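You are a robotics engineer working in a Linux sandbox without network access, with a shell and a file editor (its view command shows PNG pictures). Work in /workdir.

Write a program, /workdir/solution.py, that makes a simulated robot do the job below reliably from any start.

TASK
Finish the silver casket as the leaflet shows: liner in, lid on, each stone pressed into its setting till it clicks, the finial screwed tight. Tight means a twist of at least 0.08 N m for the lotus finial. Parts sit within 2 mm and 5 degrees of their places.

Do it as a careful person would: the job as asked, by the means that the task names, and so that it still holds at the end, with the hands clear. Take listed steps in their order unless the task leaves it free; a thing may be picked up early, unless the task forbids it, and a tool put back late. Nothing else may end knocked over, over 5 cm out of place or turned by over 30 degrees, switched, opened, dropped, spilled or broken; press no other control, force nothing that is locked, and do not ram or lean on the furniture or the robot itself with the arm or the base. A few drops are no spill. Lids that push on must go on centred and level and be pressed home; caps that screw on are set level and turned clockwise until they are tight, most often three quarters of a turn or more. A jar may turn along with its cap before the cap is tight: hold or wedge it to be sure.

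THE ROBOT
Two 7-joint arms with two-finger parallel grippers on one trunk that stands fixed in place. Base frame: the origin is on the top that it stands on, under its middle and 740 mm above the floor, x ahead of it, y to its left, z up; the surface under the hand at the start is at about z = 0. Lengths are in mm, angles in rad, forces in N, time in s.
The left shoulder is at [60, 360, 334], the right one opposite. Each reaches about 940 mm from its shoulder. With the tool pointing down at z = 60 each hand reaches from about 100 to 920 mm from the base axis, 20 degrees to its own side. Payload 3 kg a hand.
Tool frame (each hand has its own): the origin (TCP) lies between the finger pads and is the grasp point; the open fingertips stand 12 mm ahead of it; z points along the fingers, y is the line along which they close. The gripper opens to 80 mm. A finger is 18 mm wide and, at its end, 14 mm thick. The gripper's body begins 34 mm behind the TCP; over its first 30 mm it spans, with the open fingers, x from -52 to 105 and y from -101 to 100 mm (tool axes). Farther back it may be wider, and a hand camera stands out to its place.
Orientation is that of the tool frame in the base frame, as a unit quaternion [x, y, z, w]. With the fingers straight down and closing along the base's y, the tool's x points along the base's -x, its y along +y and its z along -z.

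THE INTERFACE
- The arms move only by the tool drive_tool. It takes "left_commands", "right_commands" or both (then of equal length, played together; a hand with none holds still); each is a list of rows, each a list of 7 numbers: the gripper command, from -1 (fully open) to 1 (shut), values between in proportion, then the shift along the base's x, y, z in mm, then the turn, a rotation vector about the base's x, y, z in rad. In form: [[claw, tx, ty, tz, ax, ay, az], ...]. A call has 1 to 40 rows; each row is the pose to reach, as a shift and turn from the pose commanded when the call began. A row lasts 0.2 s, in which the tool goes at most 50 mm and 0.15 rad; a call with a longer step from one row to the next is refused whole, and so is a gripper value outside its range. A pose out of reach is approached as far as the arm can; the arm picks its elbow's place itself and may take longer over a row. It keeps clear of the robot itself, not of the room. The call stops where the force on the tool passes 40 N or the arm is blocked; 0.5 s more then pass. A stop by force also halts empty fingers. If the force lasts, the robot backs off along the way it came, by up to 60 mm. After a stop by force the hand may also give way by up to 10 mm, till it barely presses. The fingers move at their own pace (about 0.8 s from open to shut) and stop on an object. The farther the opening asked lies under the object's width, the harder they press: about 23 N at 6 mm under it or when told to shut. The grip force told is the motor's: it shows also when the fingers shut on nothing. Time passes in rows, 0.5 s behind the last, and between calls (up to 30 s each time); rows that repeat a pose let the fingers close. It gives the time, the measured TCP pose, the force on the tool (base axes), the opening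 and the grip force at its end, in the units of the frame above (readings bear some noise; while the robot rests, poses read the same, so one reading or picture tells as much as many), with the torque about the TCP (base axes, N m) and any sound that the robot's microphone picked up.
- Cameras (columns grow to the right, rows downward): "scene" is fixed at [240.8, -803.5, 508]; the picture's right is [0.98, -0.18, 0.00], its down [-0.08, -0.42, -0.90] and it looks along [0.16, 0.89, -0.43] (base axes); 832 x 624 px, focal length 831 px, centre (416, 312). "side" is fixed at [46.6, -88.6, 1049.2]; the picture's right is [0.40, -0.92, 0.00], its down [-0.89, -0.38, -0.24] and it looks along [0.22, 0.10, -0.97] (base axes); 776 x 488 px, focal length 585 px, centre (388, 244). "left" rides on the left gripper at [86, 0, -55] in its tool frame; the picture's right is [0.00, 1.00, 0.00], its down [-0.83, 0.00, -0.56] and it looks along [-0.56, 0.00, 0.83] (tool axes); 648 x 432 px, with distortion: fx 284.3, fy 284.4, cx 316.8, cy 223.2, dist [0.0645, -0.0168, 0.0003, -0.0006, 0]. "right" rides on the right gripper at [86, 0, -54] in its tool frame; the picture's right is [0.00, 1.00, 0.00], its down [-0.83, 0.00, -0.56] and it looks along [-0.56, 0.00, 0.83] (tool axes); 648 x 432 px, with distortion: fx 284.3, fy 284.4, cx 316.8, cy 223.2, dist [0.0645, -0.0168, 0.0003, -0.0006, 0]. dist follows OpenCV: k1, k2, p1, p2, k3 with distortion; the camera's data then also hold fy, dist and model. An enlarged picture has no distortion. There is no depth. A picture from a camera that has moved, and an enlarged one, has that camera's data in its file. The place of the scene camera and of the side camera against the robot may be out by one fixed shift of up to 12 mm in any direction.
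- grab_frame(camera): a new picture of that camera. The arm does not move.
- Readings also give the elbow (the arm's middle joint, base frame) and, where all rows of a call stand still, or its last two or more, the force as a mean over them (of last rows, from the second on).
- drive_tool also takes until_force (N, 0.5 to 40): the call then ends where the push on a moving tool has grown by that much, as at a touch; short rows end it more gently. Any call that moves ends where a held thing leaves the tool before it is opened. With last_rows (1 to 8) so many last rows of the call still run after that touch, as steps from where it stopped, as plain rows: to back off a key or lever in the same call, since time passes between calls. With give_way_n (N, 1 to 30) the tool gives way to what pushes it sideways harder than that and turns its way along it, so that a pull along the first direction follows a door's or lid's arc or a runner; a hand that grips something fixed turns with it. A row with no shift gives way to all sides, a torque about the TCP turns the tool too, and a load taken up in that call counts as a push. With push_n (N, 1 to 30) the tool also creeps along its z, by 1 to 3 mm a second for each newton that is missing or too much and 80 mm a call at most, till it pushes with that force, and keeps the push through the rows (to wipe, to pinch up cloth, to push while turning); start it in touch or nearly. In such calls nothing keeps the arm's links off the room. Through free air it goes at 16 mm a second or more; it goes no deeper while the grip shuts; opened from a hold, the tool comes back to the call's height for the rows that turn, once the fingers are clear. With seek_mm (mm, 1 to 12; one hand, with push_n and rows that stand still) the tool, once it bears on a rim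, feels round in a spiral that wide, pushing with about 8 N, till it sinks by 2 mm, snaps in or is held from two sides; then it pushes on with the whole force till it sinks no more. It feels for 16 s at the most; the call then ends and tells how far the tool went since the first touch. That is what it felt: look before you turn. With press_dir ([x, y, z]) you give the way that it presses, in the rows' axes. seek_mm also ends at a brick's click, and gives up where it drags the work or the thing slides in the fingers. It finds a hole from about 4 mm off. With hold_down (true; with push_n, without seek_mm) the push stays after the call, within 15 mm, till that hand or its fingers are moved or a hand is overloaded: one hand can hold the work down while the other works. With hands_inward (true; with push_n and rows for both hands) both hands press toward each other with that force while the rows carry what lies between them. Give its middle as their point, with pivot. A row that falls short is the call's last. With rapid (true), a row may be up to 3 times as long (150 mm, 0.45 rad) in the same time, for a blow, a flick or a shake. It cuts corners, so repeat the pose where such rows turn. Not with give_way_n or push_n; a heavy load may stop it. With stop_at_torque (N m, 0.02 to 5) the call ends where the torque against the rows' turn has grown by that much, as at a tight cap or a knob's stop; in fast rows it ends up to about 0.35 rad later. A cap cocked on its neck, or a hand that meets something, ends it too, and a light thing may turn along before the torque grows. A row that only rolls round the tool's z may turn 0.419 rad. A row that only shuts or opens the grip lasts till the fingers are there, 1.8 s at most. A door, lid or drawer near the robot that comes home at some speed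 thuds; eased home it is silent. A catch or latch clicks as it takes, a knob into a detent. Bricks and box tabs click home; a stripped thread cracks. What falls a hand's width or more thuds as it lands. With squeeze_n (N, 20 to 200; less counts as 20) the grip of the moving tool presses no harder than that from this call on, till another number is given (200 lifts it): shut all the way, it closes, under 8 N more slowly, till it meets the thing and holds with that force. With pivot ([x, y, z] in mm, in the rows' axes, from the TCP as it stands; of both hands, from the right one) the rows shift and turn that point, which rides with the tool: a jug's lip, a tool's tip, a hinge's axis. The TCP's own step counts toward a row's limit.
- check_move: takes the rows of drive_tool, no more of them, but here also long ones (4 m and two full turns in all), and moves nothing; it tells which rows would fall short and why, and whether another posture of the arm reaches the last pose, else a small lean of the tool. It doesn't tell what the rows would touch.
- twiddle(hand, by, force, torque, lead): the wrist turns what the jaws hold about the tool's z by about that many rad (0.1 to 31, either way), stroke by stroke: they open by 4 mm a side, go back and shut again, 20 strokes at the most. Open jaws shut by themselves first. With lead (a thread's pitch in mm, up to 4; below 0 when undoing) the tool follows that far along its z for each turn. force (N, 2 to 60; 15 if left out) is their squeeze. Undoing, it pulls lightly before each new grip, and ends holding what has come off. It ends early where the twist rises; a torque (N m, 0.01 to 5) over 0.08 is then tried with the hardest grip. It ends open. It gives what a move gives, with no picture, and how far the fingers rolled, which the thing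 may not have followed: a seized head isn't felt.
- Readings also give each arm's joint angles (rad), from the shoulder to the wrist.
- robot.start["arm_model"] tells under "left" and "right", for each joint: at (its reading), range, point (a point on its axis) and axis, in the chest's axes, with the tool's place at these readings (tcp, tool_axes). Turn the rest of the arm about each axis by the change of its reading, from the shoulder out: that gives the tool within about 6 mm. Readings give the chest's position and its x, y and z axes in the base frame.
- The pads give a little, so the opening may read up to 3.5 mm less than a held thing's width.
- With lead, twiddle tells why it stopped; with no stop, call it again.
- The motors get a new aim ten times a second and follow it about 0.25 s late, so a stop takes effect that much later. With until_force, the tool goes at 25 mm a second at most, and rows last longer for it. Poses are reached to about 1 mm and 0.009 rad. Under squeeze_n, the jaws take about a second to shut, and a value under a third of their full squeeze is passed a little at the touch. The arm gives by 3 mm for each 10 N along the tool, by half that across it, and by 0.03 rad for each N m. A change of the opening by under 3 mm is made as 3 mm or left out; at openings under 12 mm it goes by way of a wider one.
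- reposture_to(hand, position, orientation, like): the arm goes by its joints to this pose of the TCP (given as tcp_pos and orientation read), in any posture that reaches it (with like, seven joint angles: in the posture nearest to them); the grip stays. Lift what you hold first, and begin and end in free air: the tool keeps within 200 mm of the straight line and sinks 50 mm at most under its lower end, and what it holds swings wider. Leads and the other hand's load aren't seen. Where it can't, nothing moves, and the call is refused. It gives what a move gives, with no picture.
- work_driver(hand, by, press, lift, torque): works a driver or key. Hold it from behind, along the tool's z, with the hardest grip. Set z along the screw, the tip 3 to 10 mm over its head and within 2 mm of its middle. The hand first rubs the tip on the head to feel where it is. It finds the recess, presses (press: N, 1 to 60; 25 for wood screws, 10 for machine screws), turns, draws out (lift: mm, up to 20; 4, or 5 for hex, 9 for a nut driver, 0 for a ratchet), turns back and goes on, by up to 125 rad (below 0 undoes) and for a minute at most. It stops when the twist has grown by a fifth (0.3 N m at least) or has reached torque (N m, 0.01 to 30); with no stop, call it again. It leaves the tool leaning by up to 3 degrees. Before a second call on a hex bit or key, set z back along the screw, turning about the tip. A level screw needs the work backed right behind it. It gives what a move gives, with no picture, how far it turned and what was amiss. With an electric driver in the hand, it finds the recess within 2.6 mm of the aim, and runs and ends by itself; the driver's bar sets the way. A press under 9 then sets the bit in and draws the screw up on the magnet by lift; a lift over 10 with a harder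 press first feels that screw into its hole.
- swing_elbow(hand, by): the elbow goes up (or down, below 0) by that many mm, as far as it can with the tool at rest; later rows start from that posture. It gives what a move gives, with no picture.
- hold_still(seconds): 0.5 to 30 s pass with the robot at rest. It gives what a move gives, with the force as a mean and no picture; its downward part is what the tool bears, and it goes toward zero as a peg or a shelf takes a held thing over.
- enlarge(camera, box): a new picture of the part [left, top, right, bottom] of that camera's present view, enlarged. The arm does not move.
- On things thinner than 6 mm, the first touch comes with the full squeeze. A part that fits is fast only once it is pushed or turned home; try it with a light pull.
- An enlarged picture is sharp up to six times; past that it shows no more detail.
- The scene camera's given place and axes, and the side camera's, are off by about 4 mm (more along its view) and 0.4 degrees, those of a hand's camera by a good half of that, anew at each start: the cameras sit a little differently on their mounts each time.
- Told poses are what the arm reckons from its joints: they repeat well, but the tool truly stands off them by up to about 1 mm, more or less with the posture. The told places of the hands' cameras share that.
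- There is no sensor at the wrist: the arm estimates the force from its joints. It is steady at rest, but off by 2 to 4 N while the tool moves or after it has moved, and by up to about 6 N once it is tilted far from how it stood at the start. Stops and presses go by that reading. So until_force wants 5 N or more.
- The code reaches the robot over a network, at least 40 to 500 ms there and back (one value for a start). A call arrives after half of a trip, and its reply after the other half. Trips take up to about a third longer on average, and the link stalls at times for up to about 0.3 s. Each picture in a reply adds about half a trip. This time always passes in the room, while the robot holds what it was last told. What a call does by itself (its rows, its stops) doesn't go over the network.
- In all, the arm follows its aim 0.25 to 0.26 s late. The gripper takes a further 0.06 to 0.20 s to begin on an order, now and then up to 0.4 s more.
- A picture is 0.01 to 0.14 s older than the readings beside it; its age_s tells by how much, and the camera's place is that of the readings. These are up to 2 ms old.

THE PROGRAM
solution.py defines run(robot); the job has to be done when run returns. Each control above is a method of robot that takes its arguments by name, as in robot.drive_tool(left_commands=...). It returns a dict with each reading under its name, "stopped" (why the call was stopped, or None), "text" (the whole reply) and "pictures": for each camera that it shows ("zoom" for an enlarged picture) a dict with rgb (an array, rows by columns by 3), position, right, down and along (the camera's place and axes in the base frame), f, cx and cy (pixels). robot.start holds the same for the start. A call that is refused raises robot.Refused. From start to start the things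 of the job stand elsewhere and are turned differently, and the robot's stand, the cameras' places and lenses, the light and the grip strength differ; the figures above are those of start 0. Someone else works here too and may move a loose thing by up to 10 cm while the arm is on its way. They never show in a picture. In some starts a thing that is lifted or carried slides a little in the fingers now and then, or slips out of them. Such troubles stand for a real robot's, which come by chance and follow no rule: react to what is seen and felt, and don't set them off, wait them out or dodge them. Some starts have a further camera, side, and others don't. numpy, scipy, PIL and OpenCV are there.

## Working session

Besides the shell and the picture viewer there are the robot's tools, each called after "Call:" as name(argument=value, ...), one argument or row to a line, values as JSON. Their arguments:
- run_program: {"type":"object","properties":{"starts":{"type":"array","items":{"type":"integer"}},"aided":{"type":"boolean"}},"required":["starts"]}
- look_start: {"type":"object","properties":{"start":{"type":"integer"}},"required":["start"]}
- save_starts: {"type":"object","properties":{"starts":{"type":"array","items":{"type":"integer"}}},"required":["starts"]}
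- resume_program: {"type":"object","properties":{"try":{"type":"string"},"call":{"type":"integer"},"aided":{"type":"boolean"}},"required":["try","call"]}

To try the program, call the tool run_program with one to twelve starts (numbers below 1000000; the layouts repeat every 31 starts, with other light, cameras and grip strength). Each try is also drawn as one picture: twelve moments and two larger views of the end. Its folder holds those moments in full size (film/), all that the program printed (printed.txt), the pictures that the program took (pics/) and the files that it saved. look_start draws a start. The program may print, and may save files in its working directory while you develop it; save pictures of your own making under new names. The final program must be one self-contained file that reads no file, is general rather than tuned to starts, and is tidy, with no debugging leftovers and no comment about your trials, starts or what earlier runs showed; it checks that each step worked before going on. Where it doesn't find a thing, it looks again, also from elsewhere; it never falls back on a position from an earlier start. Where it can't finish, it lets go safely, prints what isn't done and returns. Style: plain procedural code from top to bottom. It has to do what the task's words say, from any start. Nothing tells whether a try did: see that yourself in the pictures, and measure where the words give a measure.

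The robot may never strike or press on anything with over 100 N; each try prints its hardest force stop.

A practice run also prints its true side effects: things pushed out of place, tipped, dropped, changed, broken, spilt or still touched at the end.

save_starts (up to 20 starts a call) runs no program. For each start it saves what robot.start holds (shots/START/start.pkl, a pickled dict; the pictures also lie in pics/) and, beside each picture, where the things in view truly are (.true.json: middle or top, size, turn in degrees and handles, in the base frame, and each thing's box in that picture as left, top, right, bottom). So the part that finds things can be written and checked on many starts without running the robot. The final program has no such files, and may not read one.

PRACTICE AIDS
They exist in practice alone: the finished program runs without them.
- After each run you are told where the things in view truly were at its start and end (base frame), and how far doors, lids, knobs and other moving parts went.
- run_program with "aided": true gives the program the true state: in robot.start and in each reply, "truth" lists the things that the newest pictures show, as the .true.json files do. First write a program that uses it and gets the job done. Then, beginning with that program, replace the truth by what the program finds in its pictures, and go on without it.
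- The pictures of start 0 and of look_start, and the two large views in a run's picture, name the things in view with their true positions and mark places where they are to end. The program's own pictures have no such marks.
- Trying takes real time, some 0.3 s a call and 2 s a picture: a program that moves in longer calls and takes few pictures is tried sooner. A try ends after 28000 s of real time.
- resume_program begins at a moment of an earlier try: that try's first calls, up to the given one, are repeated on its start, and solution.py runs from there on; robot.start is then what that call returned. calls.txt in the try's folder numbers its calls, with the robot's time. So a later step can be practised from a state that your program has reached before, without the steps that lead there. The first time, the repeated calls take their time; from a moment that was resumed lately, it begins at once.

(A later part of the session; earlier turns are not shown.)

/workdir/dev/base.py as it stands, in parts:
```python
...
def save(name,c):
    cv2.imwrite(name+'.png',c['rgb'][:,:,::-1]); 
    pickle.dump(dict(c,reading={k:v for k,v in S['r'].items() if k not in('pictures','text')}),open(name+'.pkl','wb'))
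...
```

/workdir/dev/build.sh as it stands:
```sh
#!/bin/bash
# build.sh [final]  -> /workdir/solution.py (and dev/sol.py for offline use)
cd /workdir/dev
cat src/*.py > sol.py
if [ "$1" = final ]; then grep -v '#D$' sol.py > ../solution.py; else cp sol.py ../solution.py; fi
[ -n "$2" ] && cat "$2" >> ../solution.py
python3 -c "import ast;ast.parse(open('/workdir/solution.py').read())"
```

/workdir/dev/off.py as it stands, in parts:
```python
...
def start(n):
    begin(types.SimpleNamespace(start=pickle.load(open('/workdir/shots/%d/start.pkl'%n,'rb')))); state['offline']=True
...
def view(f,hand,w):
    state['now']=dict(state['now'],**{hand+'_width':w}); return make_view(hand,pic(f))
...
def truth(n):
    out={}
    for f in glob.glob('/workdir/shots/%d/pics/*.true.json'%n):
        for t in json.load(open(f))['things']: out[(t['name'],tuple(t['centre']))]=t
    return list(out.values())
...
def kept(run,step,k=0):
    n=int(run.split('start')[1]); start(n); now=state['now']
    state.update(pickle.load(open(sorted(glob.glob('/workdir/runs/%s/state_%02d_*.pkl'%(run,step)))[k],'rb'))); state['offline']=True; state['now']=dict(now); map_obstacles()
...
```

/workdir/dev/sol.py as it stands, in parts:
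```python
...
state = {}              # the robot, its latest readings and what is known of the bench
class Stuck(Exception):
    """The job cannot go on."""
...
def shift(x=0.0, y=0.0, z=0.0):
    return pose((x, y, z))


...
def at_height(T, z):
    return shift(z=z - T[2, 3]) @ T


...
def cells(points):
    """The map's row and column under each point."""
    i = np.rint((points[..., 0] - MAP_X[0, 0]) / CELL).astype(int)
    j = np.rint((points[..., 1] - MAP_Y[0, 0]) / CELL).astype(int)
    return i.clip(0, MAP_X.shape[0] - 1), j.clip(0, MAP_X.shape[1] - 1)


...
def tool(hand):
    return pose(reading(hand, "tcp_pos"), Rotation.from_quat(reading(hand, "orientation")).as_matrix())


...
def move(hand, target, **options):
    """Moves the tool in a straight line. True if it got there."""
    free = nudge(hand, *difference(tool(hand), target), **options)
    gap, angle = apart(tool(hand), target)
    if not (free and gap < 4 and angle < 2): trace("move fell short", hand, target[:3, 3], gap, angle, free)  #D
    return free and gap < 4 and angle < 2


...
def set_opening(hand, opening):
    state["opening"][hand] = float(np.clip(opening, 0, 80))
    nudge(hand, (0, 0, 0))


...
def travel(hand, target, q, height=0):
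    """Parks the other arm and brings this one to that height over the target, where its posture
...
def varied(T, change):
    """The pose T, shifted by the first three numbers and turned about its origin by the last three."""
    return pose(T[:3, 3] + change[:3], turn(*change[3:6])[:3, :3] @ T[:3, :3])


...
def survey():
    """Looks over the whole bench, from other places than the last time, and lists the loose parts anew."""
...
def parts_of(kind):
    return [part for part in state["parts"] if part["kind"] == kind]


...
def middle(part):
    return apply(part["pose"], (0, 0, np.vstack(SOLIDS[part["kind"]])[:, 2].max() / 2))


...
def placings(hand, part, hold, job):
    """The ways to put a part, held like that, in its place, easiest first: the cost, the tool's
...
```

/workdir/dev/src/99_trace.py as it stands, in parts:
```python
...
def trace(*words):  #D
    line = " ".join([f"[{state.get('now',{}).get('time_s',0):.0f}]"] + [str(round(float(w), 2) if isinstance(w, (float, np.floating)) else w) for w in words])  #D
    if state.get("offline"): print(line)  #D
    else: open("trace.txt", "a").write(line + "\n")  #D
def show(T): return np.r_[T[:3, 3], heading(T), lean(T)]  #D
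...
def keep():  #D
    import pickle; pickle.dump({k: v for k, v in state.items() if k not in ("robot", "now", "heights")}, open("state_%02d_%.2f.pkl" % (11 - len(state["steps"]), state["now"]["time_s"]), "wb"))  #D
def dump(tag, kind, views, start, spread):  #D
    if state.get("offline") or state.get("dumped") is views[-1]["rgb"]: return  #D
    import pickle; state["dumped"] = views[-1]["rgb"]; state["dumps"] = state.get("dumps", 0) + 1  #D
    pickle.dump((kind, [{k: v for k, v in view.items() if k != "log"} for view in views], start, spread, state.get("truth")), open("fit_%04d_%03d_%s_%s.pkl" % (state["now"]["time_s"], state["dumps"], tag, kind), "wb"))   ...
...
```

View /workdir/runs/039_start49/film.png

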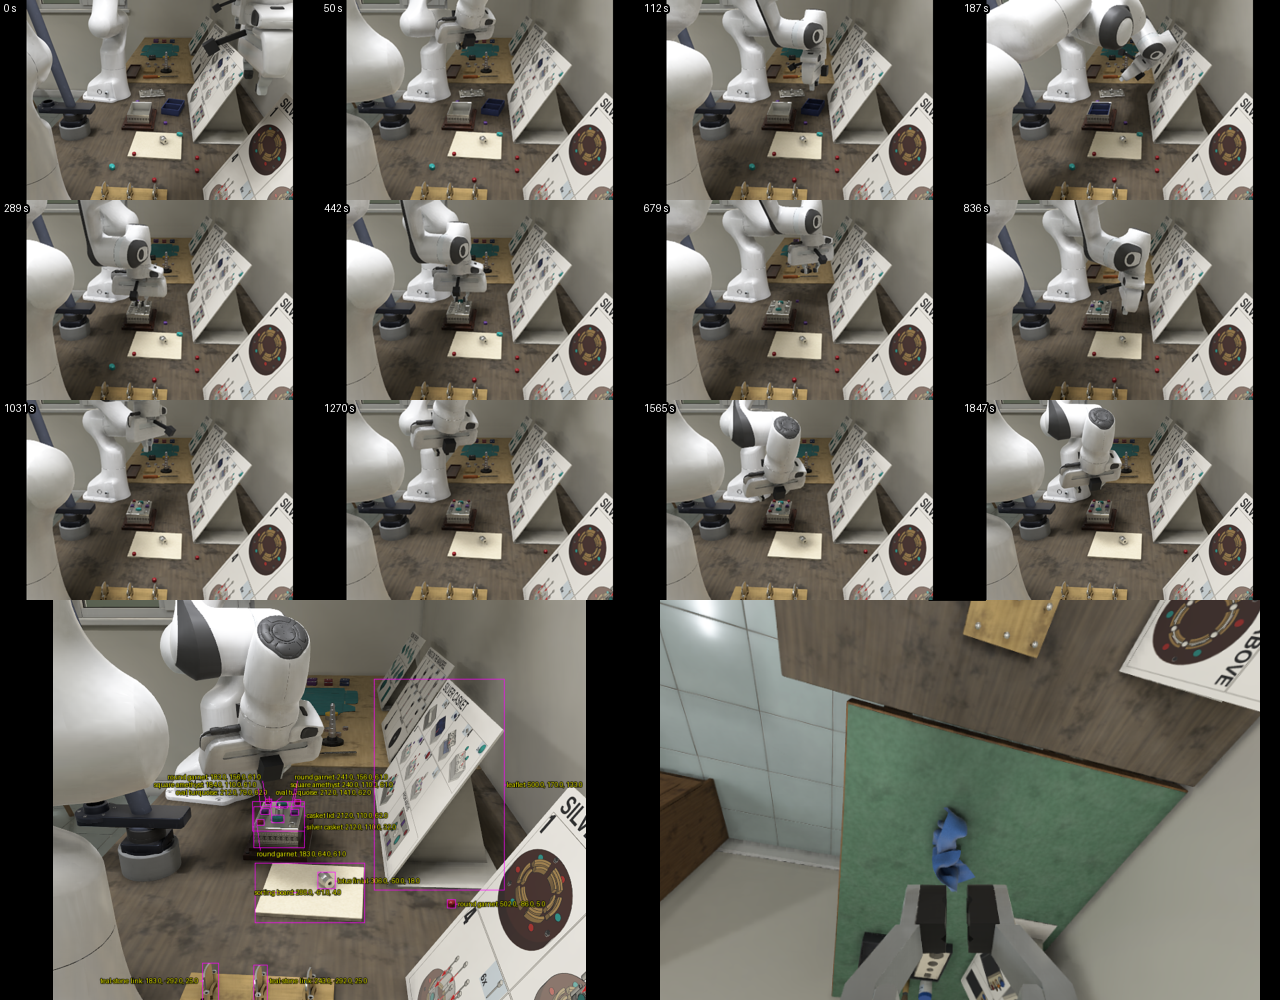

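```bash
cd /workdir/dev; ./build.sh dev; cat > _a.py <<'E'
from off import *
for t in truth(18):
    if 'leaflet' in t['name'] or 'rest' in t['name']: print(t['name'],t['centre'],t['size'],t['yaw'])
kept('039_start49',9) if os.path.exists('/workdir/shots/49') else None
E
ls ../shots | tr '\n' ' '; python3 _a.py; grep -h -i "leaflet" ../list.txt | head -40 | cut -c1-150
```

```text
0 1 10 11 12 13 14 15 16 17 18 19 2 20 21 22 23 24 25 26 27 28 29 3 30 4 5 6 7 8 9 leaflet [500.0, 170.0, 133.0] [420.0, 193.0, 265.0] -89.0
leaflet [514.0, -460.0, 133.0] [420.0, 193.0, 265.0] -90.0
link rest [240.0, -292.0, 7.0] [64.0, 180.0, 14.0] -90.0
    leaflet [564, -560, 133] [420, 193, 265] yaw -90.0 tilt 0 
    leaflet [583, -44, 133] [420, 193, 265] yaw -84.0 tilt 0 
    leaflet [587, 121, 133] [420, 193, 265] yaw -86.0 tilt 0 
    leaflet [564, -510, 133] [420, 193, 265] yaw -90.0 tilt 0 
    leaflet [575, 110, 133] [420, 193, 265] yaw -84.0 tilt 0 
    leaflet [514, -460, 133] [420, 193, 265] yaw -90.0 tilt 0 
    leaflet [547, 113, 133] [420, 193, 265] yaw -81.0 tilt 0 
    leaflet [564, -510, 133] [420, 193, 265] yaw -90.0 tilt 0 
    leaflet [587, 151, 133] [420, 193, 265] yaw -93.0 tilt 0 
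    leaflet [514, -560, 133] [420, 193, 265] yaw -90.0 tilt 0 
    leaflet [530, 25, 133] [420, 193, 265] yaw -96.0 tilt 0 
    leaflet [586, 97, 133] [420, 193, 265] yaw -91.0 tilt 0 
    leaflet [594, 780, 133] [420, 193, 265] yaw -90.0 tilt 0 
    leaflet [564, -460, 133] [420, 193, 265] yaw -90.0 tilt 0 
    leaflet [581, 81, 133] [420, 193, 265] yaw -88.0 tilt 0 
    leaflet [564, -510, 133] [420, 193, 265] yaw -90.0 tilt 0 
    leaflet [587, 6, 133] [420, 193, 265] yaw -91.0 tilt 0 
    leaflet [564, -510, 133] [420, 193, 265] yaw -90.0 tilt 0 
    leaflet [607, 111, 133] [420, 193, 265] yaw -93.0 tilt 0 
    leaflet [532, 63, 133] [420, 193, 265] yaw -90.0 tilt 0 
    leaflet [544, 730, 133] [420, 193, 265] yaw -90.0 tilt 0 
    leaflet [551, 149, 133] [420, 193, 265] yaw -98.0 tilt 0 
    leaflet [564, -310, 133] [420, 193, 265] yaw -90.0 tilt 0 
    leaflet [567, 289, 133] [420, 193, 265] yaw -94.0 tilt 0 
    leaflet [514, -560, 133] [420, 193, 265] yaw -90.0 tilt 0 
    leaflet [557, 76, 133] [420, 193, 265] yaw -92.0 tilt 0 
    leaflet [594, 78, 133] [420, 193, 265] yaw -92.0 tilt 0 
    leaflet [564, -560, 133] [420, 193, 265] yaw -90.0 tilt 0 
    leaflet [600, -75, 133] [420, 193, 265] yaw -94.0 tilt 0 
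    leaflet [562, 18, 133] [420, 193, 265] yaw -90.0 tilt 0 
    leaflet [564, -510, 133] [420, 193, 265] yaw -90.0 tilt 0 
    leaflet [564, -510, 133] [420, 193, 265] yaw -90.0 tilt 0 
    leaflet [607, 113, 133] [420, 193, 265] yaw -86.0 tilt 0 
    leaflet [500, 170, 133] [420, 193, 265] yaw -89.0 tilt 0 
    leaflet [514, -460, 133] [420, 193, 265] yaw -90.0 tilt 0 
    leaflet [564, -460, 133] [420, 193, 265] yaw -90.0 tilt 0 
    leaflet [583, 6, 133] [420, 193, 265] yaw -90.0 tilt 0 
    leaflet [594, 780, 133] [420, 193, 265] yaw -90.0 tilt 0 
    leaflet [542, -43, 133] [420, 193, 265] yaw -89.0 tilt 0 
    leaflet [564, -560, 133] [420, 193, 265] yaw -90.0 tilt 0 
```

```bash
cd /workdir/dev; sed -i "s/n=int(run.split('start')\[1\]); start(n)/n=int(run.split('start')[1]); start(n%31)/" off.py; cat > _a.py <<'E'
from off import *
kept('039_start49',9)
g=state['heights'][2]
im=cv2.applyColorMap(np.uint8(np.clip(g,0,255)),cv2.COLORMAP_JET)
for p in state['parts']:
    i,j=cells(middle(p)); cv2.circle(im,(int(j),int(i)),3,(255,255,255),-1)
cv2.imwrite('/workdir/v/a.png',cv2.resize(im[::-1,::-1],None,fx=1.3,fy=1.3))
for y in range(-300,0,20): print(y,[int(state['ground'][cells(np.array([x,y,0.]))]) for x in range(400,640,20)])
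print([(p['kind'],middle(p).round(),p.get('set')) for p in state['parts']])
E
python3 _a.py
```

```text
-300 [0, 8, 43, 78, 113, 148, 183, 218, 253, 272, 272, 272]
-280 [0, 8, 43, 78, 113, 148, 183, 218, 253, 272, 272, 272]
-260 [0, 8, 43, 78, 113, 148, 183, 218, 253, 272, 272, 272]
-240 [0, 8, 43, 78, 113, 148, 183, 218, 253, 272, 272, 272]
-220 [0, 0, 0, 0, 28, 63, 98, 133, 168, 203, 238, 272]
-200 [0, 0, 0, 0, 0, 0, 0, 33, 68, 103, 138, 173]
-180 [0, 0, 0, 0, 0, 0, 0, 0, 0, 3, 38, 73]
-160 [0, 0, 0, 0, 0, 0, 0, 0, 0, 0, 0, 35]
-140 [0, 0, 0, 0, 0, 0, 0, 0, 0, 0, 0, 35]
-120 [0, 0, 0, 0, 0, 0, 0, 0, 0, 0, 33, 68]
-100 [0, 0, 0, 0, 0, 0, 0, 28, 63, 98, 133, 168]
-80 [0, 0, 0, 0, 23, 58, 93, 128, 163, 198, 233, 268]
-60 [0, 18, 53, 88, 123, 158, 193, 228, 263, 272, 272, 272]
-40 [0, 33, 68, 103, 138, 173, 208, 243, 272, 272, 272, 272]
-20 [0, 33, 68, 103, 138, 173, 208, 243, 272, 272, 272, 272]
[('liner', array([211., 110.,  31.]), True), ('lid', array([210., 110.,  62.]), True), ('garnet', array([240., 158.,  61.]), True), ('amethyst', array([180., 111.,  61.]), True), ('amethyst', array([238., 111.,  61.]), True), ('turquoise', array([210., 144.,  62.]), True), ('garnet', array([180., 157.,  61.]), True), ('turquoise', array([211.,  81.,  62.]), True), ('casket', array([211., 112.,  27.]), True), ('board', array([288., -62.,   4.]), None), ('garnet', array([181.,  64.,  61.]), True), ('garnet', array([500., -90.,   5.]), None), ('finial', array([306., -49.,  18.]), None)]
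```

View /workdir/v/a.png

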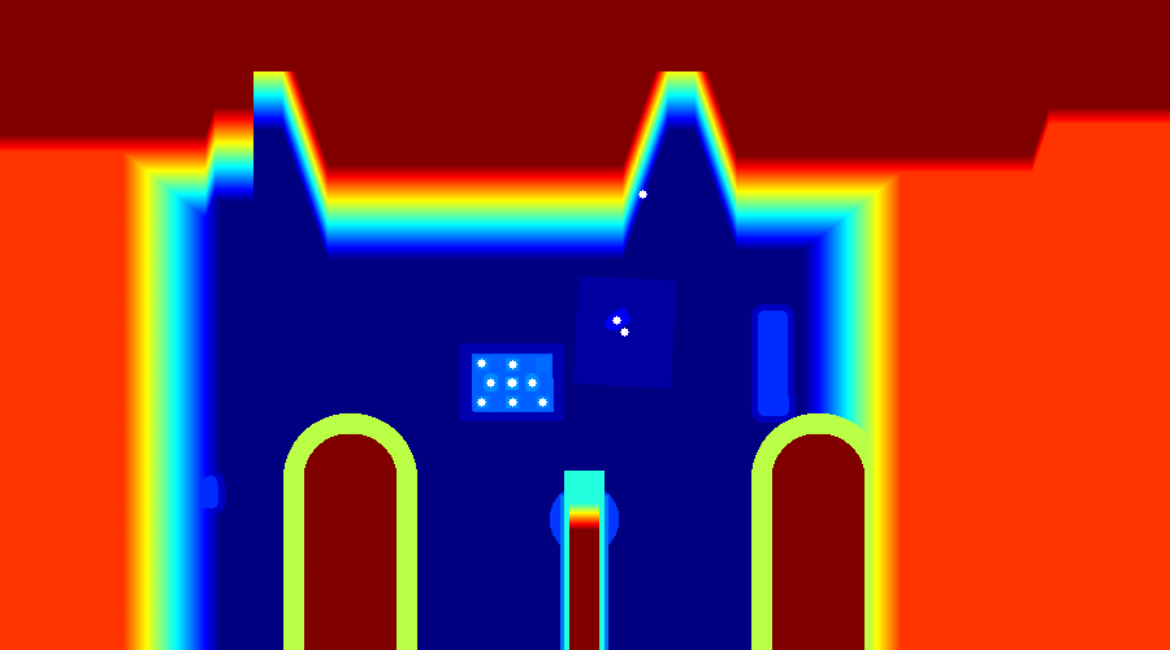

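```bash
cd /workdir/runs; for f in 02[6-9]*/trace.txt 03*/trace.txt; do grep -v "  press\|truth err\|swivel" $f | awk -v f=$(dirname $f) '/gripped/{g=$1" "$3; n=0} {n++; prev2=prev1; prev1=cur; cur=$0} /\] slipped/{print f, g, "->", $1, "|", substr(prev2,1,60), "|", substr(prev1,1,70)}'; done; tail -12 039_start46/trace.txt | cut -c1-200
```

```text
028_start16 [131] liner -> [132] | [117] plan liner [377.67 194.94  14.88] ('r', 0.1, True, 12, | [131] gripped liner width 2.5 off [0.49 0.05 0.02]
028_start18 [221] lid -> [224] | [204] plan lid [230.68 372.01  15.77] ('r', 6.1, False, 345, | [221] gripped lid width 15.4 off [-0.15 -0.3  -0.09]
028_start8 [377] turquoise -> [384] | [377] gripped turquoise width 20.2 off [0.01 0.21 0.28] | [384] !! reposture_to thud stopped (right hand): the held thing left t
028_start8 [903] amethyst -> [907] | [903] gripped amethyst width 12.0 off [-0.04 -0.53 -0.01] | [907] !! drive_tool thud stopped in row 4 (right hand): the held thing
028_start8 [993] amethyst -> [998] | [993] gripped amethyst width 12.0 off [-0.14  0.36 -0.46] | [998] !! drive_tool thud stopped in row 3 (left hand): the held thing 
028_start9 [1127] garnet -> [1132] | [1127] gripped garnet width 10.4 off [-0.08 -0.24 -0.03] | [1132] !! reposture_to thud stopped (right hand): the held thing left 
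031_start13 [915] garnet -> [923] | [915] gripped garnet width 10.5 off [ 0.1   0.04 -0.23] | [923] !! reposture_to thud stopped (left hand): the held thing left th
031_start29 [120] liner -> [126] | [120] gripped liner width 6.0 off [-0.17  0.06 -0.6 ] | [126] !! reposture_to thud stopped (right hand): the held thing left t
031_start29 [214] liner -> [219] | [217] ways down [(-1.9, 402, 4), (-1.0, 74, 106), (0.8, 202, | [219] !! drive_tool None stopped in row 3 (right hand): the held thing
031_start29 [963] amethyst -> [966] | [963] gripped amethyst width 11.8 off [ 0.25 -0.53 -0.18] | [966] !! drive_tool None stopped in row 3 (left hand): the held thing 
031_start30 [182] lid -> [188] | [185] ways down [(-2.7, 280, 181), (-1.6, 255, 230), (-1.5,  | [188] !! drive_tool None stopped in row 2 (right hand): the held thing
031_start7 [300] lid -> [303] | [300] gripped lid width 14.9 off [ 0.13  0.27 -0.34] | [303] !! drive_tool None stopped in row 3 (right hand): the held thing
031_start7 [1384] garnet -> [1387] | [1384] gripped garnet width 10.3 off [ 0.97 -0.08  0.3 ] | [1387] !! drive_tool None stopped in row 3 (left hand): the held thing
037_start34 [202] lid -> [208] | [205] ways down [(-2.8, 329, 254), (-2.7, 330, 253), (-2.7,  | [208] !! drive_tool None stopped in row 3 (right hand): the held thing
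037_start34 [638] turquoise -> [647] | [641] ways down [(-2.6, 368, -32), (-2.5, 368, -32), (-2.1,  | [647] !! drive_tool None stopped in row 1 (right hand): the held thing
039_start45 [678] amethyst -> [687] | [681] ways down [(-2.9, 340, 223), (-2.8, 396, 247), (-2.8,  | [687] !! reposture_to thud stopped (right hand): the held thing left t
039_start45 [1571] finial -> [1580] | [1574] ways down [(1.2, 410, -200), (1.2, 405, -25), (1.5, 4 | [1580] !! reposture_to thud stopped (left hand): the held thing left t
039_start45 [1717] finial -> [1756] | [1743] ways down [(-2.1, 416, -194), (-1.7, 406, -18), (-1.7 | [1756] !! drive_tool None stopped in row 4 (left hand): the held thing
039_start46 [152] liner -> [156] | [152] gripped liner width 6.0 off [-0.23  0.22  0.03] | [156] !! drive_tool None stopped in row 3 (left hand): the held thing 
039_start46 [240] liner -> [252] | [250] in hand liner moved (tool axes) [-0.08  0.04 -0.12] [0 | [252] !! drive_tool None stopped in row 4 (left hand): the held thing 
039_start50 [567] turquoise -> [574] | [567] gripped turquoise width 20.2 off [-0.1  -0.53  0.73] | [574] !! reposture_to thud stopped (right hand): the held thing left t
[227] plan liner [413.98 101.91  14.17] ('l', 0.3, True, 0, 0, 0, 26)
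[240] gripped liner width 6.0 off [0.06 0.11 0.03]
[250] shape casket [262.34  10.37   0.82  90.09   0.32] [0.98]
[250]    truth err casket [-0.6   0.24 -5.18] yaw 0.09 tilt 0
[250] shape liner [263.21  10.88 107.05  90.19   0.96] [0.78]
[250] in hand liner moved (tool axes) [-0.08  0.04 -0.12] [0.22 0.4  0.2 ] 0.78 True
[252] !! drive_tool None stopped in row 4 (left hand): the held thing left the tool; the commanded pose is now the measured o
[252] slipped
[294] survey [('fin', 0.79, 121, -171), ('boa', 0.76, 284, -174), ('tur', 0.65, 208, -120), ('tur', 0.63, 316, -306), ('gar', 0.59, 400, -46), ('gar', 0.58, 444, -166), ('gar', 0.57, 402, -80), ('ame'
[325] no clear swing right [ 170. -760.  430.] 360
[354] survey [('fin', 0.8, 121, -171), ('boa', 0.78, 284, -174), ('tur', 0.67, 314, -306), ('tur', 0.61, 208, -120), ('gar', 0.58, 444, -166), ('ame', 0.57, 402, -136), ('gar', 0.56, 402, -80), ('gar'
[402] survey [('fin', 0.77, 121, -171), ('boa', 0.76, 284, -174), ('tur', 0.65, 208, -120), ('tur', 0.63, 314, -304), ('gar', 0.59, 400, -46), ('gar', 0.58, 444, -166), ('gar', 0.57, 402, -80), ('ame'
```

```bash
cd /workdir; cat dev/src/45_fit.py | sed -n 1,100p; cat dev/ed.py; cat dev/build.sh
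```

```text
# ---------------------------------------------------------------- fitting shapes to pictures

COMPASS = oval(1, 1, 0, count=48)[:, 0, :2]     # directions in a picture


def varied(T, change):
    """The pose T, shifted by the first three numbers and turned about its origin by the last three."""
    return pose(T[:3, 3] + change[:3], turn(*change[3:6])[:3, :3] @ T[:3, :3])


def placed(T, edges):
    return np.stack([apply(T, edges[:, 0]), edges[:, 1] @ T[:3, :3].T], 1)


def magnification(view, point):
    """Pixels to the mm at that point."""
    return view["f"] / max(apply(inverse(view["camera"]), point)[2], 20)


def edge_pixels(view, edges):
    """Where edge points fall in a view, and the edges' normals there."""
    pixels = project(view, edges[:, 0])
    along = unit(project(view, edges[:, 0] + 0.1 * edges[:, 1]) - pixels)
    return pixels, along[:, ::-1] * [1, -1]


def nearest_edges(view, edges, reach):
    """For each edge point: the clearest edge that the picture has within reach, its normal, and
    a weight that is zero where the point is hidden or has no edge near it."""
    pixels, normals = edge_pixels(view, edges)
    reach = max(1.5, reach * magnification(view, edges[:, 0].mean(0)))
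    steps = np.arange(-reach - 1, reach + 1.1, 0.5)
    across = pixels[:, None] + steps[:, None] * normals[:, None]
    profile = sum(sample(view["log"], across + k * normals[:, None, ::-1] * [1, -1]) for k in (-2, 0, 2)) / 3
    slope, steps = np.linalg.norm(profile[:, 2:] - profile[:, :-2], axis=2), steps[1:-1]
    crests = (slope[:, 1:-1] >= np.maximum(slope[:, :-2], slope[:, 2:])) * slope[:, 1:-1]
    best = (crests * np.exp(-0.5 * (steps[1:-1] / reach) ** 2)).argmax(1) + 1
    before, peak, after = (slope[np.arange(len(best)), best + k] for k in (-1, 0, 1))
    offset = steps[best] + 0.25 * np.clip((before - after) / np.minimum(before - 2 * peak + after, -1e-6), -2, 2)
    shown = sample(view["free"], pixels[:, None])[:, 0] > 0
    weight = shown * (peak >= np.maximum(before, after)) * np.clip((peak - 2 * view["grain"]) / 0.05, 0, 1)
    return pixels + offset[:, None] * normals, normals, weight, shown


def crispness(view, edges):
    """For each edge point in sight, how surely (0 to 1) the picture has a crisp edge right there."""
    pixels, normals = edge_pixels(view, edges)
    normals = normals[:, None] * magnification(view, edges[:, 0].mean(0))
    across = pixels[:, None] + np.linspace(-0.55, 0.55, 23)[:, None] * normals
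    profile = np.mean([sample(view["log"], across + k * normals[..., ::-1] * [1, -1]) for k in np.linspace(-0.6, 0.6, 7)], 0)
    slope = np.linalg.norm(profile[:, 4:] - profile[:, :-4], axis=2)
    crest = slope[:, 6:13].max(1) - np.maximum(slope[:, :7].min(1), slope[:, 12:].min(1))
    return np.tanh(np.maximum(crest, 0) / 0.04)[sample(view["free"], pixels[:, None])[:, 0] > 0]


def fit_edges(model, spread, reaches):
    """Fits the numbers of a model, which gives pairs of a view and edges, to the pictures.
    Gives the numbers and the share of the visible edge points that then lie on an edge, in the
    direction in which that share is least."""
    x = np.zeros(len(spread))
    for reach in reaches:
        matches = [nearest_edges(view, edges, reach) for view, edges in model(x)]

        def gaps(numbers):
            return np.concatenate([
                ((project(view, edges[:, 0]) - match[0]) * match[1]).sum(1) / magnification(view, edges[:, 0].mean(0))
                for (view, edges), match in zip(model(numbers), matches)])

        normals, weights, shown = (np.concatenate([match[k] for match in matches]) for k in (1, 2, 3))
        scale = max(0.08, reach / 5)
        x = least_squares(lambda numbers: np.r_[np.arcsinh(gaps(numbers) / scale) * weights, 2 * numbers / spread],
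                          x, max_nfev=8, x_scale=np.array(spread, float)).x
    facing = (COMPASS @ normals.T) ** 4
    hits = facing @ ((np.abs(gaps(x)) < 0.35) & (weights > 0.1))
    return x, (hits / np.maximum(facing @ shown, 0.3 * facing.sum(1))).min()


def edge_scores(views, shape, start, changes, blur):
    """How well a shape's edges fit the views, blurred by so many mm, at each change of the start pose."""
    axes = Rotation.from_rotvec(changes[:, 3:], degrees=True).as_matrix() @ start[:3, :3]
    scores = 0
    for view in views:
        edges = shape(view, start)
        sigma = np.clip(blur * magnification(view, start[:3, 3]), 0.8, 9)
        image = cv2.GaussianBlur(view["log"], (0, 0), sigma) * np.float32(sigma / 8)
        pixels = project(view, edges[:, 0] @ axes.transpose(0, 2, 1) + (start[:3, 3] + changes[:, :3])[:, None])
        normals = edge_pixels(view, placed(start, edges))[1]
        slope = (sample(cv2.Sobel(image, -1, 1, 0), pixels) * normals[:, :1]
                 + sample(cv2.Sobel(image, -1, 0, 1), pixels) * normals[:, 1:])
        scores = scores + (np.tanh(np.linalg.norm(slope, axis=2) / 0.06) * sample(view["free"], pixels)).mean(1)
    return scores


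def search_edges(views, shape, start, spread):
    """Searches widely round the start pose for the pose at which a shape's edges fit best."""
    spread = np.array(spread, float)
    for count in (1500, 800, 400, 400, 300, 300, 300):
        changes = state["random"].normal(size=(count, 6)) * spread
        best = changes[np.argsort(-edge_scores(views, shape, start, changes, 0.3 * spread[:2].max()))[:20]]
        start, spread = varied(start, best.mean(0)), np.maximum(1.2 * best.std(0), 0.5 * spread)
def sub(f,a,b):
    s=open('/workdir/dev/src/'+f).read(); assert s.count(a)==1,(f,a,s.count(a)); open('/workdir/dev/src/'+f,'w').write(s.replace(a,b))
def redef(f,name,new):
    """replace top-level def name by new text"""
    import re
    s=open('/workdir/dev/src/'+f).read()
    m=re.search(r'^def %s\(.*?(?=^\S|\Z)'%name,s[:],re.S|re.M) if False else None
    i=s.index('\ndef %s('%name)+1 if ('\ndef %s('%name) in s else None
    assert i is not None,(f,name)
    m=re.search(r'\n\n\n(?=\S)|\n*\Z',s[i:]); j=i+m.start()
    new=new.strip('\n')
    out=s[:i]+new+s[j:] if new else s[:i]+s[j:].lstrip('\n')
    open('/workdir/dev/src/'+f,'w').write(out)
#!/bin/bash
# build.sh [final]  -> /workdir/solution.py (and dev/sol.py for offline use)
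cd /workdir/dev
cat src/*.py > sol.py
if [ "$1" = final ]; then grep -v '#D$' sol.py > ../solution.py; else cp sol.py ../solution.py; fi
[ -n "$2" ] && cat "$2" >> ../solution.py
python3 -c "import ast;ast.parse(open('/workdir/solution.py').read())"
```

```bash
cd /workdir/dev; cat > x7.py <<'E'


_bring = bring
def bring(hand, part, hold, job):
    seed = int(abs(state["robot"].start["left_tcp_pos"][0] * 10 + state["robot"].start["right_tcp_pos"][1] * 7))
    rng = np.random.default_rng(seed)
    if part["kind"] != DROP: return _bring(hand, part, hold, job)
    ways = placings(hand, part, hold, job)
    travel(hand, *ways[0][1:])
    a, r = rng.uniform(0, 6.28), rng.uniform(8, 60)
    T = shift(r * np.cos(a), r * np.sin(a)) @ at_height(tool(hand), 150)
    T = varied(T, np.r_[0, 0, 0, 0, 0, rng.uniform(-25, 25)])
    move(hand, T, rest=2)
    trace("dropping", show(tool(hand) @ hold), r * np.cos(a), r * np.sin(a))
    state["held"] = None
    set_opening(hand, 50)
    survey()
    keep()
    casket = parts_of("casket")[0]
    near = [t for t in state.get("truth") or [] if part["kind"] in t["name"].split()[-1]]
    trace("truth", [(t["name"], t["centre"], t["yaw"], t["tilt"]) for t in near])
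    raise Stuck("done")
_rb = read_bench
def read_bench(views, done):
    import pickle
    pickle.dump(([{k: v for k, v in view.items() if k != "log"} for view in views], done), open("survey_%d.pkl" % state["surveys"], "wb"))
    return _rb(views, done)
E
(cat x7.py; echo 'DROP = "liner"') > _x.py; ./build.sh dev _x.py; grep -n "def keep" -A1 src/99_trace.py | cut -c1-100
```

```text
12:def keep():  #D
13-    import pickle; pickle.dump({k: v for k, v in state.items() if k not in ("robot", "now", "heig
```

Call:
run_program(
  starts=[1,2,4,6,14,17,19,21],
  aided=true,
)

```text
start 1: the program ran to its end; ended at 253 s after 177 calls; force stops 0; side effects: none; picture: runs/040_start1/film.png
truly, at the start (base frame, mm): velvet liner middle [119.0, 74.0, 14.0], turned -109.0 degrees; casket lid middle [261.0, 318.0, 16.0], turned 21.0 degrees; oval turquoise middle [225.0, 191.0, 6.0], turned 123.0 degrees; oval turquoise middle [403.0, -29.0, 6.0], turned 19.0 degrees; square amethyst middle [360.0, -12.0, 5.0], turned -127.0 degrees; square amethyst middle [202.0, -249.0, 5.0], turned 152.0 degrees; round garnet middle [171.0, -158.0, 5.0], turned -102.0 degrees; round garnet middle [100.0, -200.0, 5.0], turned -137.0 degrees; round garnet middle [145.0, -34.0, 5.0], turned -135.0 degrees; round garnet middle [275.0, 160.0, 5.0], turned -81.0 degrees; lotus finial middle [122.0, -83.0, 11.0], turned -52.0 degrees; leaflet middle [587.0, 121.0, 133.0], turned -86.0 degrees; teal-stone link middle [353.0, -342.0, 25.0], turned -90.0 degrees; silver casket middle [263.0, 60.0, 32.0], turned -90.0 degrees; sorting board middle [283.0, -125.0, 4.0], turned -90.0 degrees; teal-stone link middle [293.0, -342.0, 25.0], turned -90.0 degrees
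truly, at the end (base frame, mm): velvet liner middle [283.0, 134.0, 54.0], turned -81.0 degrees; casket lid middle [261.0, 318.0, 16.0], turned 21.0 degrees; oval turquoise middle [225.0, 191.0, 6.0], turned 123.0 degrees; oval turquoise middle [403.0, -29.0, 6.0], turned 19.0 degrees; square amethyst middle [360.0, -12.0, 5.0], turned -127.0 degrees; square amethyst middle [202.0, -249.0, 5.0], turned 152.0 degrees; round garnet middle [171.0, -158.0, 5.0], turned -102.0 degrees; round garnet middle [100.0, -200.0, 5.0], turned -137.0 degrees; round garnet middle [145.0, -34.0, 5.0], turned -135.0 degrees; round garnet middle [274.0, 167.0, 5.0], turned -87.0 degrees; lotus finial middle [122.0, -83.0, 11.0], turned -52.0 degrees; hand file middle [309.0, 584.0, 8.0], turned 8.0 degrees; file tray middle [130.0, 690.0, 7.0], turned -90.0 degrees; leaflet middle [594.0, 730.0, 133.0], turned -90.0 degrees
Stopped: done. Not done: liner, lid, turquoise, turquoise, amethyst, amethyst, garnet, garnet, garnet, garnet, finial

start 2: the program ran to its end; ended at 174 s after 126 calls; force stops 0; side effects: none; picture: runs/040_start2/film.png
truly, at the start (base frame, mm): velvet liner middle [376.0, 171.0, 14.0], turned 105.0 degrees; casket lid middle [376.0, 370.0, 16.0], turned -76.0 degrees; oval turquoise middle [86.0, 75.0, 6.0], turned -163.0 degrees; oval turquoise middle [384.0, 31.0, 6.0], turned 135.0 degrees; square amethyst middle [338.0, -108.0, 13.0], turned -100.0 degrees; square amethyst middle [472.0, -191.0, 5.0], turned -96.0 degrees; round garnet middle [86.0, -189.0, 5.0], turned 106.0 degrees; round garnet middle [412.0, -27.0, 5.0], turned -154.0 degrees; round garnet middle [232.0, -145.0, 13.0], turned 75.0 degrees; round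 garnet middle [141.0, 77.0, 5.0], turned -82.0 degrees; lotus finial middle [265.0, 183.0, 11.0], turned -116.0 degrees; leaflet middle [575.0, 110.0, 133.0], turned -84.0 degrees; leaflet middle [564.0, -510.0, 133.0], turned -90.0 degrees; silver casket middle [263.0, 60.0, 32.0], turned -90.0 degrees; teal-stone link middle [353.0, -342.0, 25.0], turned -90.0 degrees
truly, at the end (base frame, mm): velvet liner middle [200.0, 57.0, 38.0], turned -90.0 degrees; casket lid middle [376.0, 370.0, 16.0], turned -76.0 degrees; oval turquoise middle [86.0, 75.0, 6.0], turned -163.0 degrees; oval turquoise middle [384.0, 31.0, 6.0], turned 135.0 degrees; square amethyst middle [338.0, -108.0, 13.0], turned -100.0 degrees; square amethyst middle [472.0, -191.0, 5.0], turned -96.0 degrees; round garnet middle [86.0, -189.0, 5.0], turned 106.0 degrees; round garnet middle [412.0, -27.0, 5.0], turned -154.0 degrees; round garnet middle [232.0, -145.0, 13.0], turned 75.0 degrees; round garnet middle [141.0, 77.0, 5.0], turned -82.0 degrees; lotus finial middle [265.0, 183.0, 11.0], turned -116.0 degrees; file tray middle [130.0, 690.0, 7.0], turned -90.0 degrees; hand file middle [309.0, 584.0, 8.0], turned 8.0 degrees
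Stopped: done. Not done: liner, lid, turquoise, turquoise, amethyst, amethyst, garnet, garnet, garnet, garnet, finial

start 4: the program ran to its end; ended at 258 s after 150 calls; force stops 0; side effects: none; picture: runs/040_start4/film.png
truly, at the start (base frame, mm): velvet liner middle [161.0, 211.0, 14.0], turned 25.0 degrees; casket lid middle [361.0, 348.0, 16.0], turned 116.0 degrees; oval turquoise middle [334.0, -130.0, 14.0], turned 129.0 degrees; oval turquoise middle [215.0, -94.0, 6.0], turned 83.0 degrees; square amethyst middle [408.0, 58.0, 5.0], turned 54.0 degrees; square amethyst middle [295.0, 199.0, 5.0], turned 18.0 degrees; round garnet middle [312.0, -243.0, 5.0], turned 152.0 degrees; round garnet middle [125.0, -152.0, 5.0], turned 48.0 degrees; round garnet middle [120.0, 77.0, 5.0], turned 167.0 degrees; round garnet middle [81.0, -109.0, 5.0], turned -138.0 degrees; lotus finial middle [153.0, 12.0, 10.0], turned 40.0 degrees; leaflet middle [587.0, 151.0, 133.0], turned -93.0 degrees; sorting board middle [377.0, -124.0, 4.0], turned -90.0 degrees; teal-stone link middle [353.0, -342.0, 25.0], turned -90.0 degrees; leaflet middle [564.0, -510.0, 133.0], turned -90.0 degrees; teal-stone link middle [293.0, -342.0, 25.0], turned -90.0 degrees
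truly, at the end (base frame, mm): velvet liner middle [287.0, 106.0, 66.0], turned -82.0 degrees; casket lid middle [361.0, 348.0, 16.0], turned 116.0 degrees; oval turquoise middle [334.0, -130.0, 14.0], turned 129.0 degrees; oval turquoise middle [215.0, -94.0, 6.0], turned 83.0 degrees; square amethyst middle [408.0, 58.0, 5.0], turned 54.0 degrees; square amethyst middle [295.0, 199.0, 5.0], turned 18.0 degrees; round garnet middle [312.0, -243.0, 5.0], turned 152.0 degrees; round garnet middle [125.0, -152.0, 5.0], turned 48.0 degrees; round garnet middle [120.0, 77.0, 5.0], turned 167.0 degrees; round garnet middle [81.0, -109.0, 5.0], turned -138.0 degrees; lotus finial middle [153.0, 12.0, 10.0], turned 40.0 degrees; file tray middle [130.0, 690.0, 7.0], turned -90.0 degrees; hand file middle [309.0, 584.0, 8.0], turned 8.0 degrees
Stopped: done. Not done: liner, lid, turquoise, turquoise, amethyst, amethyst, garnet, garnet, garnet, garnet, finial

start 6: the program ran to its end; ended at 224 s after 158 calls; force stops 0; side effects: none; picture: runs/040_start6/film.png
truly, at the start (base frame, mm): velvet liner middle [254.0, 347.0, 14.0], turned 147.0 degrees; casket lid middle [405.0, 389.0, 16.0], turned 0.0 degrees; oval turquoise middle [405.0, 256.0, 6.0], turned 129.0 degrees; oval turquoise middle [227.0, 2.0, 14.0], turned 176.0 degrees; square amethyst middle [455.0, -55.0, 5.0], turned 133.0 degrees; square amethyst middle [134.0, -172.0, 5.0], turned -21.0 degrees; round garnet middle [145.0, 72.0, 5.0], turned -179.0 degrees; round garnet middle [334.0, -202.0, 5.0], turned -143.0 degrees; round garnet middle [421.0, -83.0, 5.0], turned 13.0 degrees; round garnet middle [52.0, 108.0, 5.0], turned -28.0 degrees; lotus finial middle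 [443.0, 71.0, 11.0], turned -113.0 degrees; leaflet middle [586.0, 97.0, 133.0], turned -91.0 degrees; leaflet middle [594.0, 780.0, 133.0], turned -90.0 degrees; sorting board middle [294.0, -67.0, 4.0], turned -90.0 degrees; hand file middle [309.0, 634.0, 8.0], turned 8.0 degrees; silver casket middle [263.0, 110.0, 32.0], turned -90.0 degrees
truly, at the end (base frame, mm): velvet liner middle [266.0, 113.0, 65.0], turned 79.0 degrees; casket lid middle [405.0, 389.0, 16.0], turned 0.0 degrees; oval turquoise middle [405.0, 256.0, 6.0], turned 129.0 degrees; oval turquoise middle [227.0, 2.0, 14.0], turned 176.0 degrees; square amethyst middle [455.0, -55.0, 5.0], turned 133.0 degrees; square amethyst middle [134.0, -172.0, 5.0], turned -21.0 degrees; round garnet middle [145.0, 72.0, 5.0], turned -179.0 degrees; round garnet middle [334.0, -202.0, 5.0], turned -143.0 degrees; round garnet middle [421.0, -83.0, 5.0], turned 13.0 degrees; round garnet middle [52.0, 108.0, 5.0], turned -28.0 degrees; lotus finial middle [443.0, 71.0, 11.0], turned -113.0 degrees; file tray middle [130.0, 740.0, 7.0], turned -90.0 degrees; hand file middle [309.0, 634.0, 8.0], turned 8.0 degrees
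Stopped: done. Not done: liner, lid, turquoise, turquoise, amethyst, amethyst, garnet, garnet, garnet, garnet, finial

start 14: the program ran to its end; ended at 214 s after 123 calls; force stops 0; side effects: none; picture: runs/040_start14/film.png
truly, at the start (base frame, mm): velvet liner middle [363.0, 221.0, 14.0], turned 20.0 degrees; casket lid middle [347.0, 342.0, 16.0], turned -9.0 degrees; oval turquoise middle [142.0, 90.0, 6.0], turned 149.0 degrees; oval turquoise middle [354.0, 111.0, 6.0], turned 101.0 degrees; square amethyst middle [442.0, -109.0, 5.0], turned 154.0 degrees; square amethyst middle [141.0, -18.0, 5.0], turned 17.0 degrees; round garnet middle [64.0, -113.0, 5.0], turned -151.0 degrees; round garnet middle [120.0, -102.0, 5.0], turned 119.0 degrees; round garnet middle [174.0, -48.0, 5.0], turned -11.0 degrees; round garnet middle [294.0, -131.0, 13.0], turned 20.0 degrees; lotus finial middle [257.0, -35.0, 10.0], turned 90.0 degrees; leaflet middle [594.0, 78.0, 133.0], turned -92.0 degrees; teal-stone link middle [353.0, -342.0, 25.0], turned -90.0 degrees; sorting board middle [283.0, -125.0, 4.0], turned -90.0 degrees; teal-stone link middle [293.0, -342.0, 25.0], turned -90.0 degrees; link rest middle [290.0, -342.0, 7.0], turned -90.0 degrees
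truly, at the end (base frame, mm): velvet liner middle [243.0, 109.0, 66.0], turned 108.0 degrees; casket lid middle [347.0, 342.0, 16.0], turned -9.0 degrees; oval turquoise middle [142.0, 90.0, 6.0], turned 149.0 degrees; oval turquoise middle [354.0, 111.0, 6.0], turned 101.0 degrees; square amethyst middle [442.0, -109.0, 5.0], turned 154.0 degrees; square amethyst middle [141.0, -18.0, 5.0], turned 17.0 degrees; round garnet middle [64.0, -113.0, 5.0], turned -151.0 degrees; round garnet middle [120.0, -102.0, 5.0], turned 119.0 degrees; round garnet middle [174.0, -48.0, 5.0], turned -11.0 degrees; round garnet middle [294.0, -131.0, 13.0], turned 20.0 degrees; lotus finial middle [257.0, -35.0, 10.0], turned 90.0 degrees; file tray middle [130.0, 690.0, 7.0], turned -90.0 degrees; hand file middle [309.0, 584.0, 8.0], turned 8.0 degrees
Stopped: done. Not done: liner, lid, turquoise, turquoise, amethyst, amethyst, garnet, garnet, garnet, garnet, finial

start 17: the program ran to its end; ended at 301 s after 179 calls; force stops 0; side effects: none; picture: runs/040_start17/film.png
truly, at the start (base frame, mm): velvet liner middle [391.0, 204.0, 14.0], turned 43.0 degrees; casket lid middle [198.0, 275.0, 16.0], turned -37.0 degrees; oval turquoise middle [363.0, 37.0, 6.0], turned 179.0 degrees; oval turquoise middle [134.0, 15.0, 6.0], turned -74.0 degrees; square amethyst middle [404.0, -69.0, 5.0], turned -150.0 degrees; square amethyst middle [140.0, -78.0, 5.0], turned 59.0 degrees; round garnet middle [266.0, -141.0, 13.0], turned -104.0 degrees; round garnet middle [411.0, 21.0, 5.0], turned -168.0 degrees; round garnet middle [488.0, -138.0, 5.0], turned 85.0 degrees; round garnet middle [245.0, -245.0, 5.0], turned -147.0 degrees; lotus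 finial middle [387.0, -219.0, 11.0], turned 158.0 degrees; leaflet middle [607.0, 113.0, 133.0], turned -86.0 degrees; teal-stone link middle [353.0, -342.0, 25.0], turned -90.0 degrees; leaflet middle [564.0, -510.0, 133.0], turned -90.0 degrees; teal-stone link middle [293.0, -342.0, 25.0], turned -90.0 degrees; link rest middle [290.0, -342.0, 7.0], turned -90.0 degrees
truly, at the end (base frame, mm): velvet liner middle [292.0, 59.0, 66.0], turned 80.0 degrees; casket lid middle [198.0, 275.0, 16.0], turned -37.0 degrees; oval turquoise middle [363.0, 37.0, 6.0], turned 179.0 degrees; oval turquoise middle [134.0, 15.0, 6.0], turned -74.0 degrees; square amethyst middle [404.0, -69.0, 5.0], turned -150.0 degrees; square amethyst middle [140.0, -78.0, 5.0], turned 59.0 degrees; round garnet middle [266.0, -141.0, 13.0], turned -104.0 degrees; round garnet middle [411.0, 21.0, 5.0], turned -168.0 degrees; round garnet middle [488.0, -138.0, 5.0], turned 85.0 degrees; round garnet middle [245.0, -245.0, 5.0], turned -147.0 degrees; lotus finial middle [387.0, -219.0, 11.0], turned 158.0 degrees; hand file middle [309.0, 584.0, 8.0], turned 8.0 degrees; file tray middle [130.0, 690.0, 7.0], turned -90.0 degrees; leaflet middle [594.0, 730.0, 133.0], turned -90.0 degrees
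Stopped: done. Not done: liner, lid, turquoise, turquoise, amethyst, amethyst, garnet, garnet, garnet, garnet, finial

start 19: the program ran to its end; ended at 340 s after 211 calls; force stops 0; side effects: none; picture: runs/040_start19/film.png
truly, at the start (base frame, mm): velvet liner middle [99.0, 152.0, 14.0], turned -87.0 degrees; casket lid middle [214.0, 372.0, 16.0], turned 39.0 degrees; oval turquoise middle [415.0, 193.0, 6.0], turned -42.0 degrees; oval turquoise middle [154.0, -192.0, 6.0], turned -63.0 degrees; square amethyst middle [398.0, 131.0, 5.0], turned -49.0 degrees; square amethyst middle [419.0, -5.0, 5.0], turned 40.0 degrees; round garnet middle [286.0, -173.0, 5.0], turned -169.0 degrees; round garnet middle [147.0, -2.0, 5.0], turned 92.0 degrees; round garnet middle [247.0, -61.0, 13.0], turned -33.0 degrees; lotus finial middle [435.0, -126.0, 11.0], turned -147.0 degrees; leaflet middle [583.0, 6.0, 133.0], turned -90.0 degrees; leaflet middle [564.0, -460.0, 133.0], turned -90.0 degrees; teal-stone link middle [353.0, -292.0, 25.0], turned -90.0 degrees; hand file middle [309.0, 634.0, 8.0], turned 8.0 degrees; sorting board middle [298.0, -59.0, 4.0], turned -83.0 degrees; leaflet middle [594.0, 780.0, 133.0], turned -90.0 degrees
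truly, at the end (base frame, mm): velvet liner middle [252.0, 87.0, 66.0], turned -88.0 degrees; casket lid middle [214.0, 372.0, 16.0], turned 39.0 degrees; oval turquoise middle [415.0, 193.0, 6.0], turned -42.0 degrees; oval turquoise middle [154.0, -192.0, 6.0], turned -63.0 degrees; square amethyst middle [398.0, 131.0, 5.0], turned -49.0 degrees; square amethyst middle [419.0, -5.0, 5.0], turned 40.0 degrees; round garnet middle [286.0, -173.0, 5.0], turned -169.0 degrees; round garnet middle [147.0, -2.0, 5.0], turned 92.0 degrees; round garnet middle [247.0, -61.0, 13.0], turned -33.0 degrees; lotus finial middle [435.0, -126.0, 11.0], turned -147.0 degrees; hand file middle [309.0, 634.0, 8.0], turned 8.0 degrees; file tray middle [130.0, 740.0, 7.0], turned -90.0 degrees; leaflet middle [594.0, 780.0, 133.0], turned -90.0 degrees
Stopped: done. Not done: liner, lid, turquoise, turquoise, amethyst, amethyst, garnet, garnet, garnet, garnet, finial

start 21: the program ran to its end; ended at 213 s after 123 calls; force stops 0; side effects: none; picture: runs/040_start21/film.png
truly, at the start (base frame, mm): velvet liner middle [379.0, 175.0, 14.0], turned 174.0 degrees; casket lid middle [386.0, 377.0, 16.0], turned -22.0 degrees; oval turquoise middle [383.0, -224.0, 6.0], turned -108.0 degrees; oval turquoise middle [35.0, -107.0, 6.0], turned -131.0 degrees; square amethyst middle [123.0, 101.0, 5.0], turned -18.0 degrees; square amethyst middle [427.0, -211.0, 5.0], turned 148.0 degrees; round garnet middle [374.0, 70.0, 5.0], turned 33.0 degrees; round garnet middle [377.0, -118.0, 13.0], turned 68.0 degrees; round garnet middle [292.0, -263.0, 5.0], turned -131.0 degrees; round garnet middle [173.0, -2.0, 5.0], turned -140.0 degrees; lotus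 finial middle [173.0, -250.0, 11.0], turned -130.0 degrees; leaflet middle [578.0, 19.0, 133.0], turned -95.0 degrees; leaflet middle [564.0, -510.0, 133.0], turned -90.0 degrees; teal-stone link middle [353.0, -342.0, 25.0], turned -90.0 degrees; teal-stone link middle [293.0, -342.0, 25.0], turned -90.0 degrees; link rest middle [290.0, -342.0, 7.0], turned -90.0 degrees
truly, at the end (base frame, mm): velvet liner middle [234.0, 83.0, 66.0], turned -108.0 degrees; casket lid middle [386.0, 377.0, 16.0], turned -22.0 degrees; oval turquoise middle [383.0, -224.0, 6.0], turned -108.0 degrees; oval turquoise middle [35.0, -107.0, 6.0], turned -131.0 degrees; square amethyst middle [123.0, 101.0, 5.0], turned -18.0 degrees; square amethyst middle [427.0, -211.0, 5.0], turned 148.0 degrees; round garnet middle [374.0, 70.0, 5.0], turned 33.0 degrees; round garnet middle [377.0, -118.0, 13.0], turned 68.0 degrees; round garnet middle [292.0, -263.0, 5.0], turned -131.0 degrees; round garnet middle [173.0, -2.0, 5.0], turned -140.0 degrees; lotus finial middle [173.0, -250.0, 11.0], turned -130.0 degrees; file tray middle [130.0, 690.0, 7.0], turned -90.0 degrees; hand file middle [309.0, 584.0, 8.0], turned 8.0 degrees
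Stopped: done. Not done: liner, lid, turquoise, turquoise, amethyst, amethyst, garnet, garnet, garnet, garnet, finial
```

```bash
cd /workdir; for d in runs/040_start*; do echo $d $(grep -h "dropping\|\] truth" $d/trace.txt | cut -c1-150 | tr '\n' ' '); grep survey $d/trace.txt | tail -1 | grep -o "('lin[^)]*)"; done; python3 - <<'E'
from PIL import Image
ims=[]
for n in (1,2):
    im=Image.open(f'runs/040_start{n}/film.png'); ims.append(im.crop((130,720,480,920)).resize((700,400)))
o=Image.new('RGB',(1400,400)); [o.paste(im,(700*i,0)) for i,im in enumerate(ims)]; o.save('v/a.png')
E
```

```text
runs/040_start1 [218] dropping [279.83 115.73 128.75 95.96 0.63] 16.73 55.11 [253] truth [('velvet liner', [283.0, 134.0, 54.0], -81.0, 56)]
('lin', 0.24, 278, 174)
runs/040_start14 [155] dropping [243.24 109.83 127.94 107.36 0.14] -18.38 49.51 [213] truth [('velvet liner', [243.0, 109.0, 66.0], 108.0, 0)]
runs/040_start17 [255] dropping [290.65 58.55 128.08 80.24 0.55] 26.56 -1.97 [301] truth [('velvet liner', [292.0, 59.0, 66.0], 80.0, 0)]
runs/040_start19 [299] dropping [254.38 89.77 128.24 92.86 0.55] -8.81 -20.5 [339] truth [('velvet liner', [252.0, 87.0, 66.0], -88.0, 0)]
runs/040_start2 [129] dropping [230.78 67.5 128.33 -73.09 0.37] -31.04 6.45 [174] truth [('velvet liner', [200.0, 57.0, 38.0], -90.0, 63)]
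runs/040_start21 [154] dropping [ 234.59 82.73 127.72 -107.83 0.45] -26.2 22.3 [212] truth [('velvet liner', [234.0, 83.0, 66.0], -108.0, 0)]
runs/040_start4 [199] dropping [286.82 104.39 127.21 -81.74 0.23] 23.68 43.43 [257] truth [('velvet liner', [287.0, 106.0, 66.0], -82.0, 0)]
runs/040_start6 [178] dropping [258.5 120.77 127.61 81.51 0.19] -3.97 10.11 [224] truth [('velvet liner', [266.0, 113.0, 65.0], 79.0, 38)]
```

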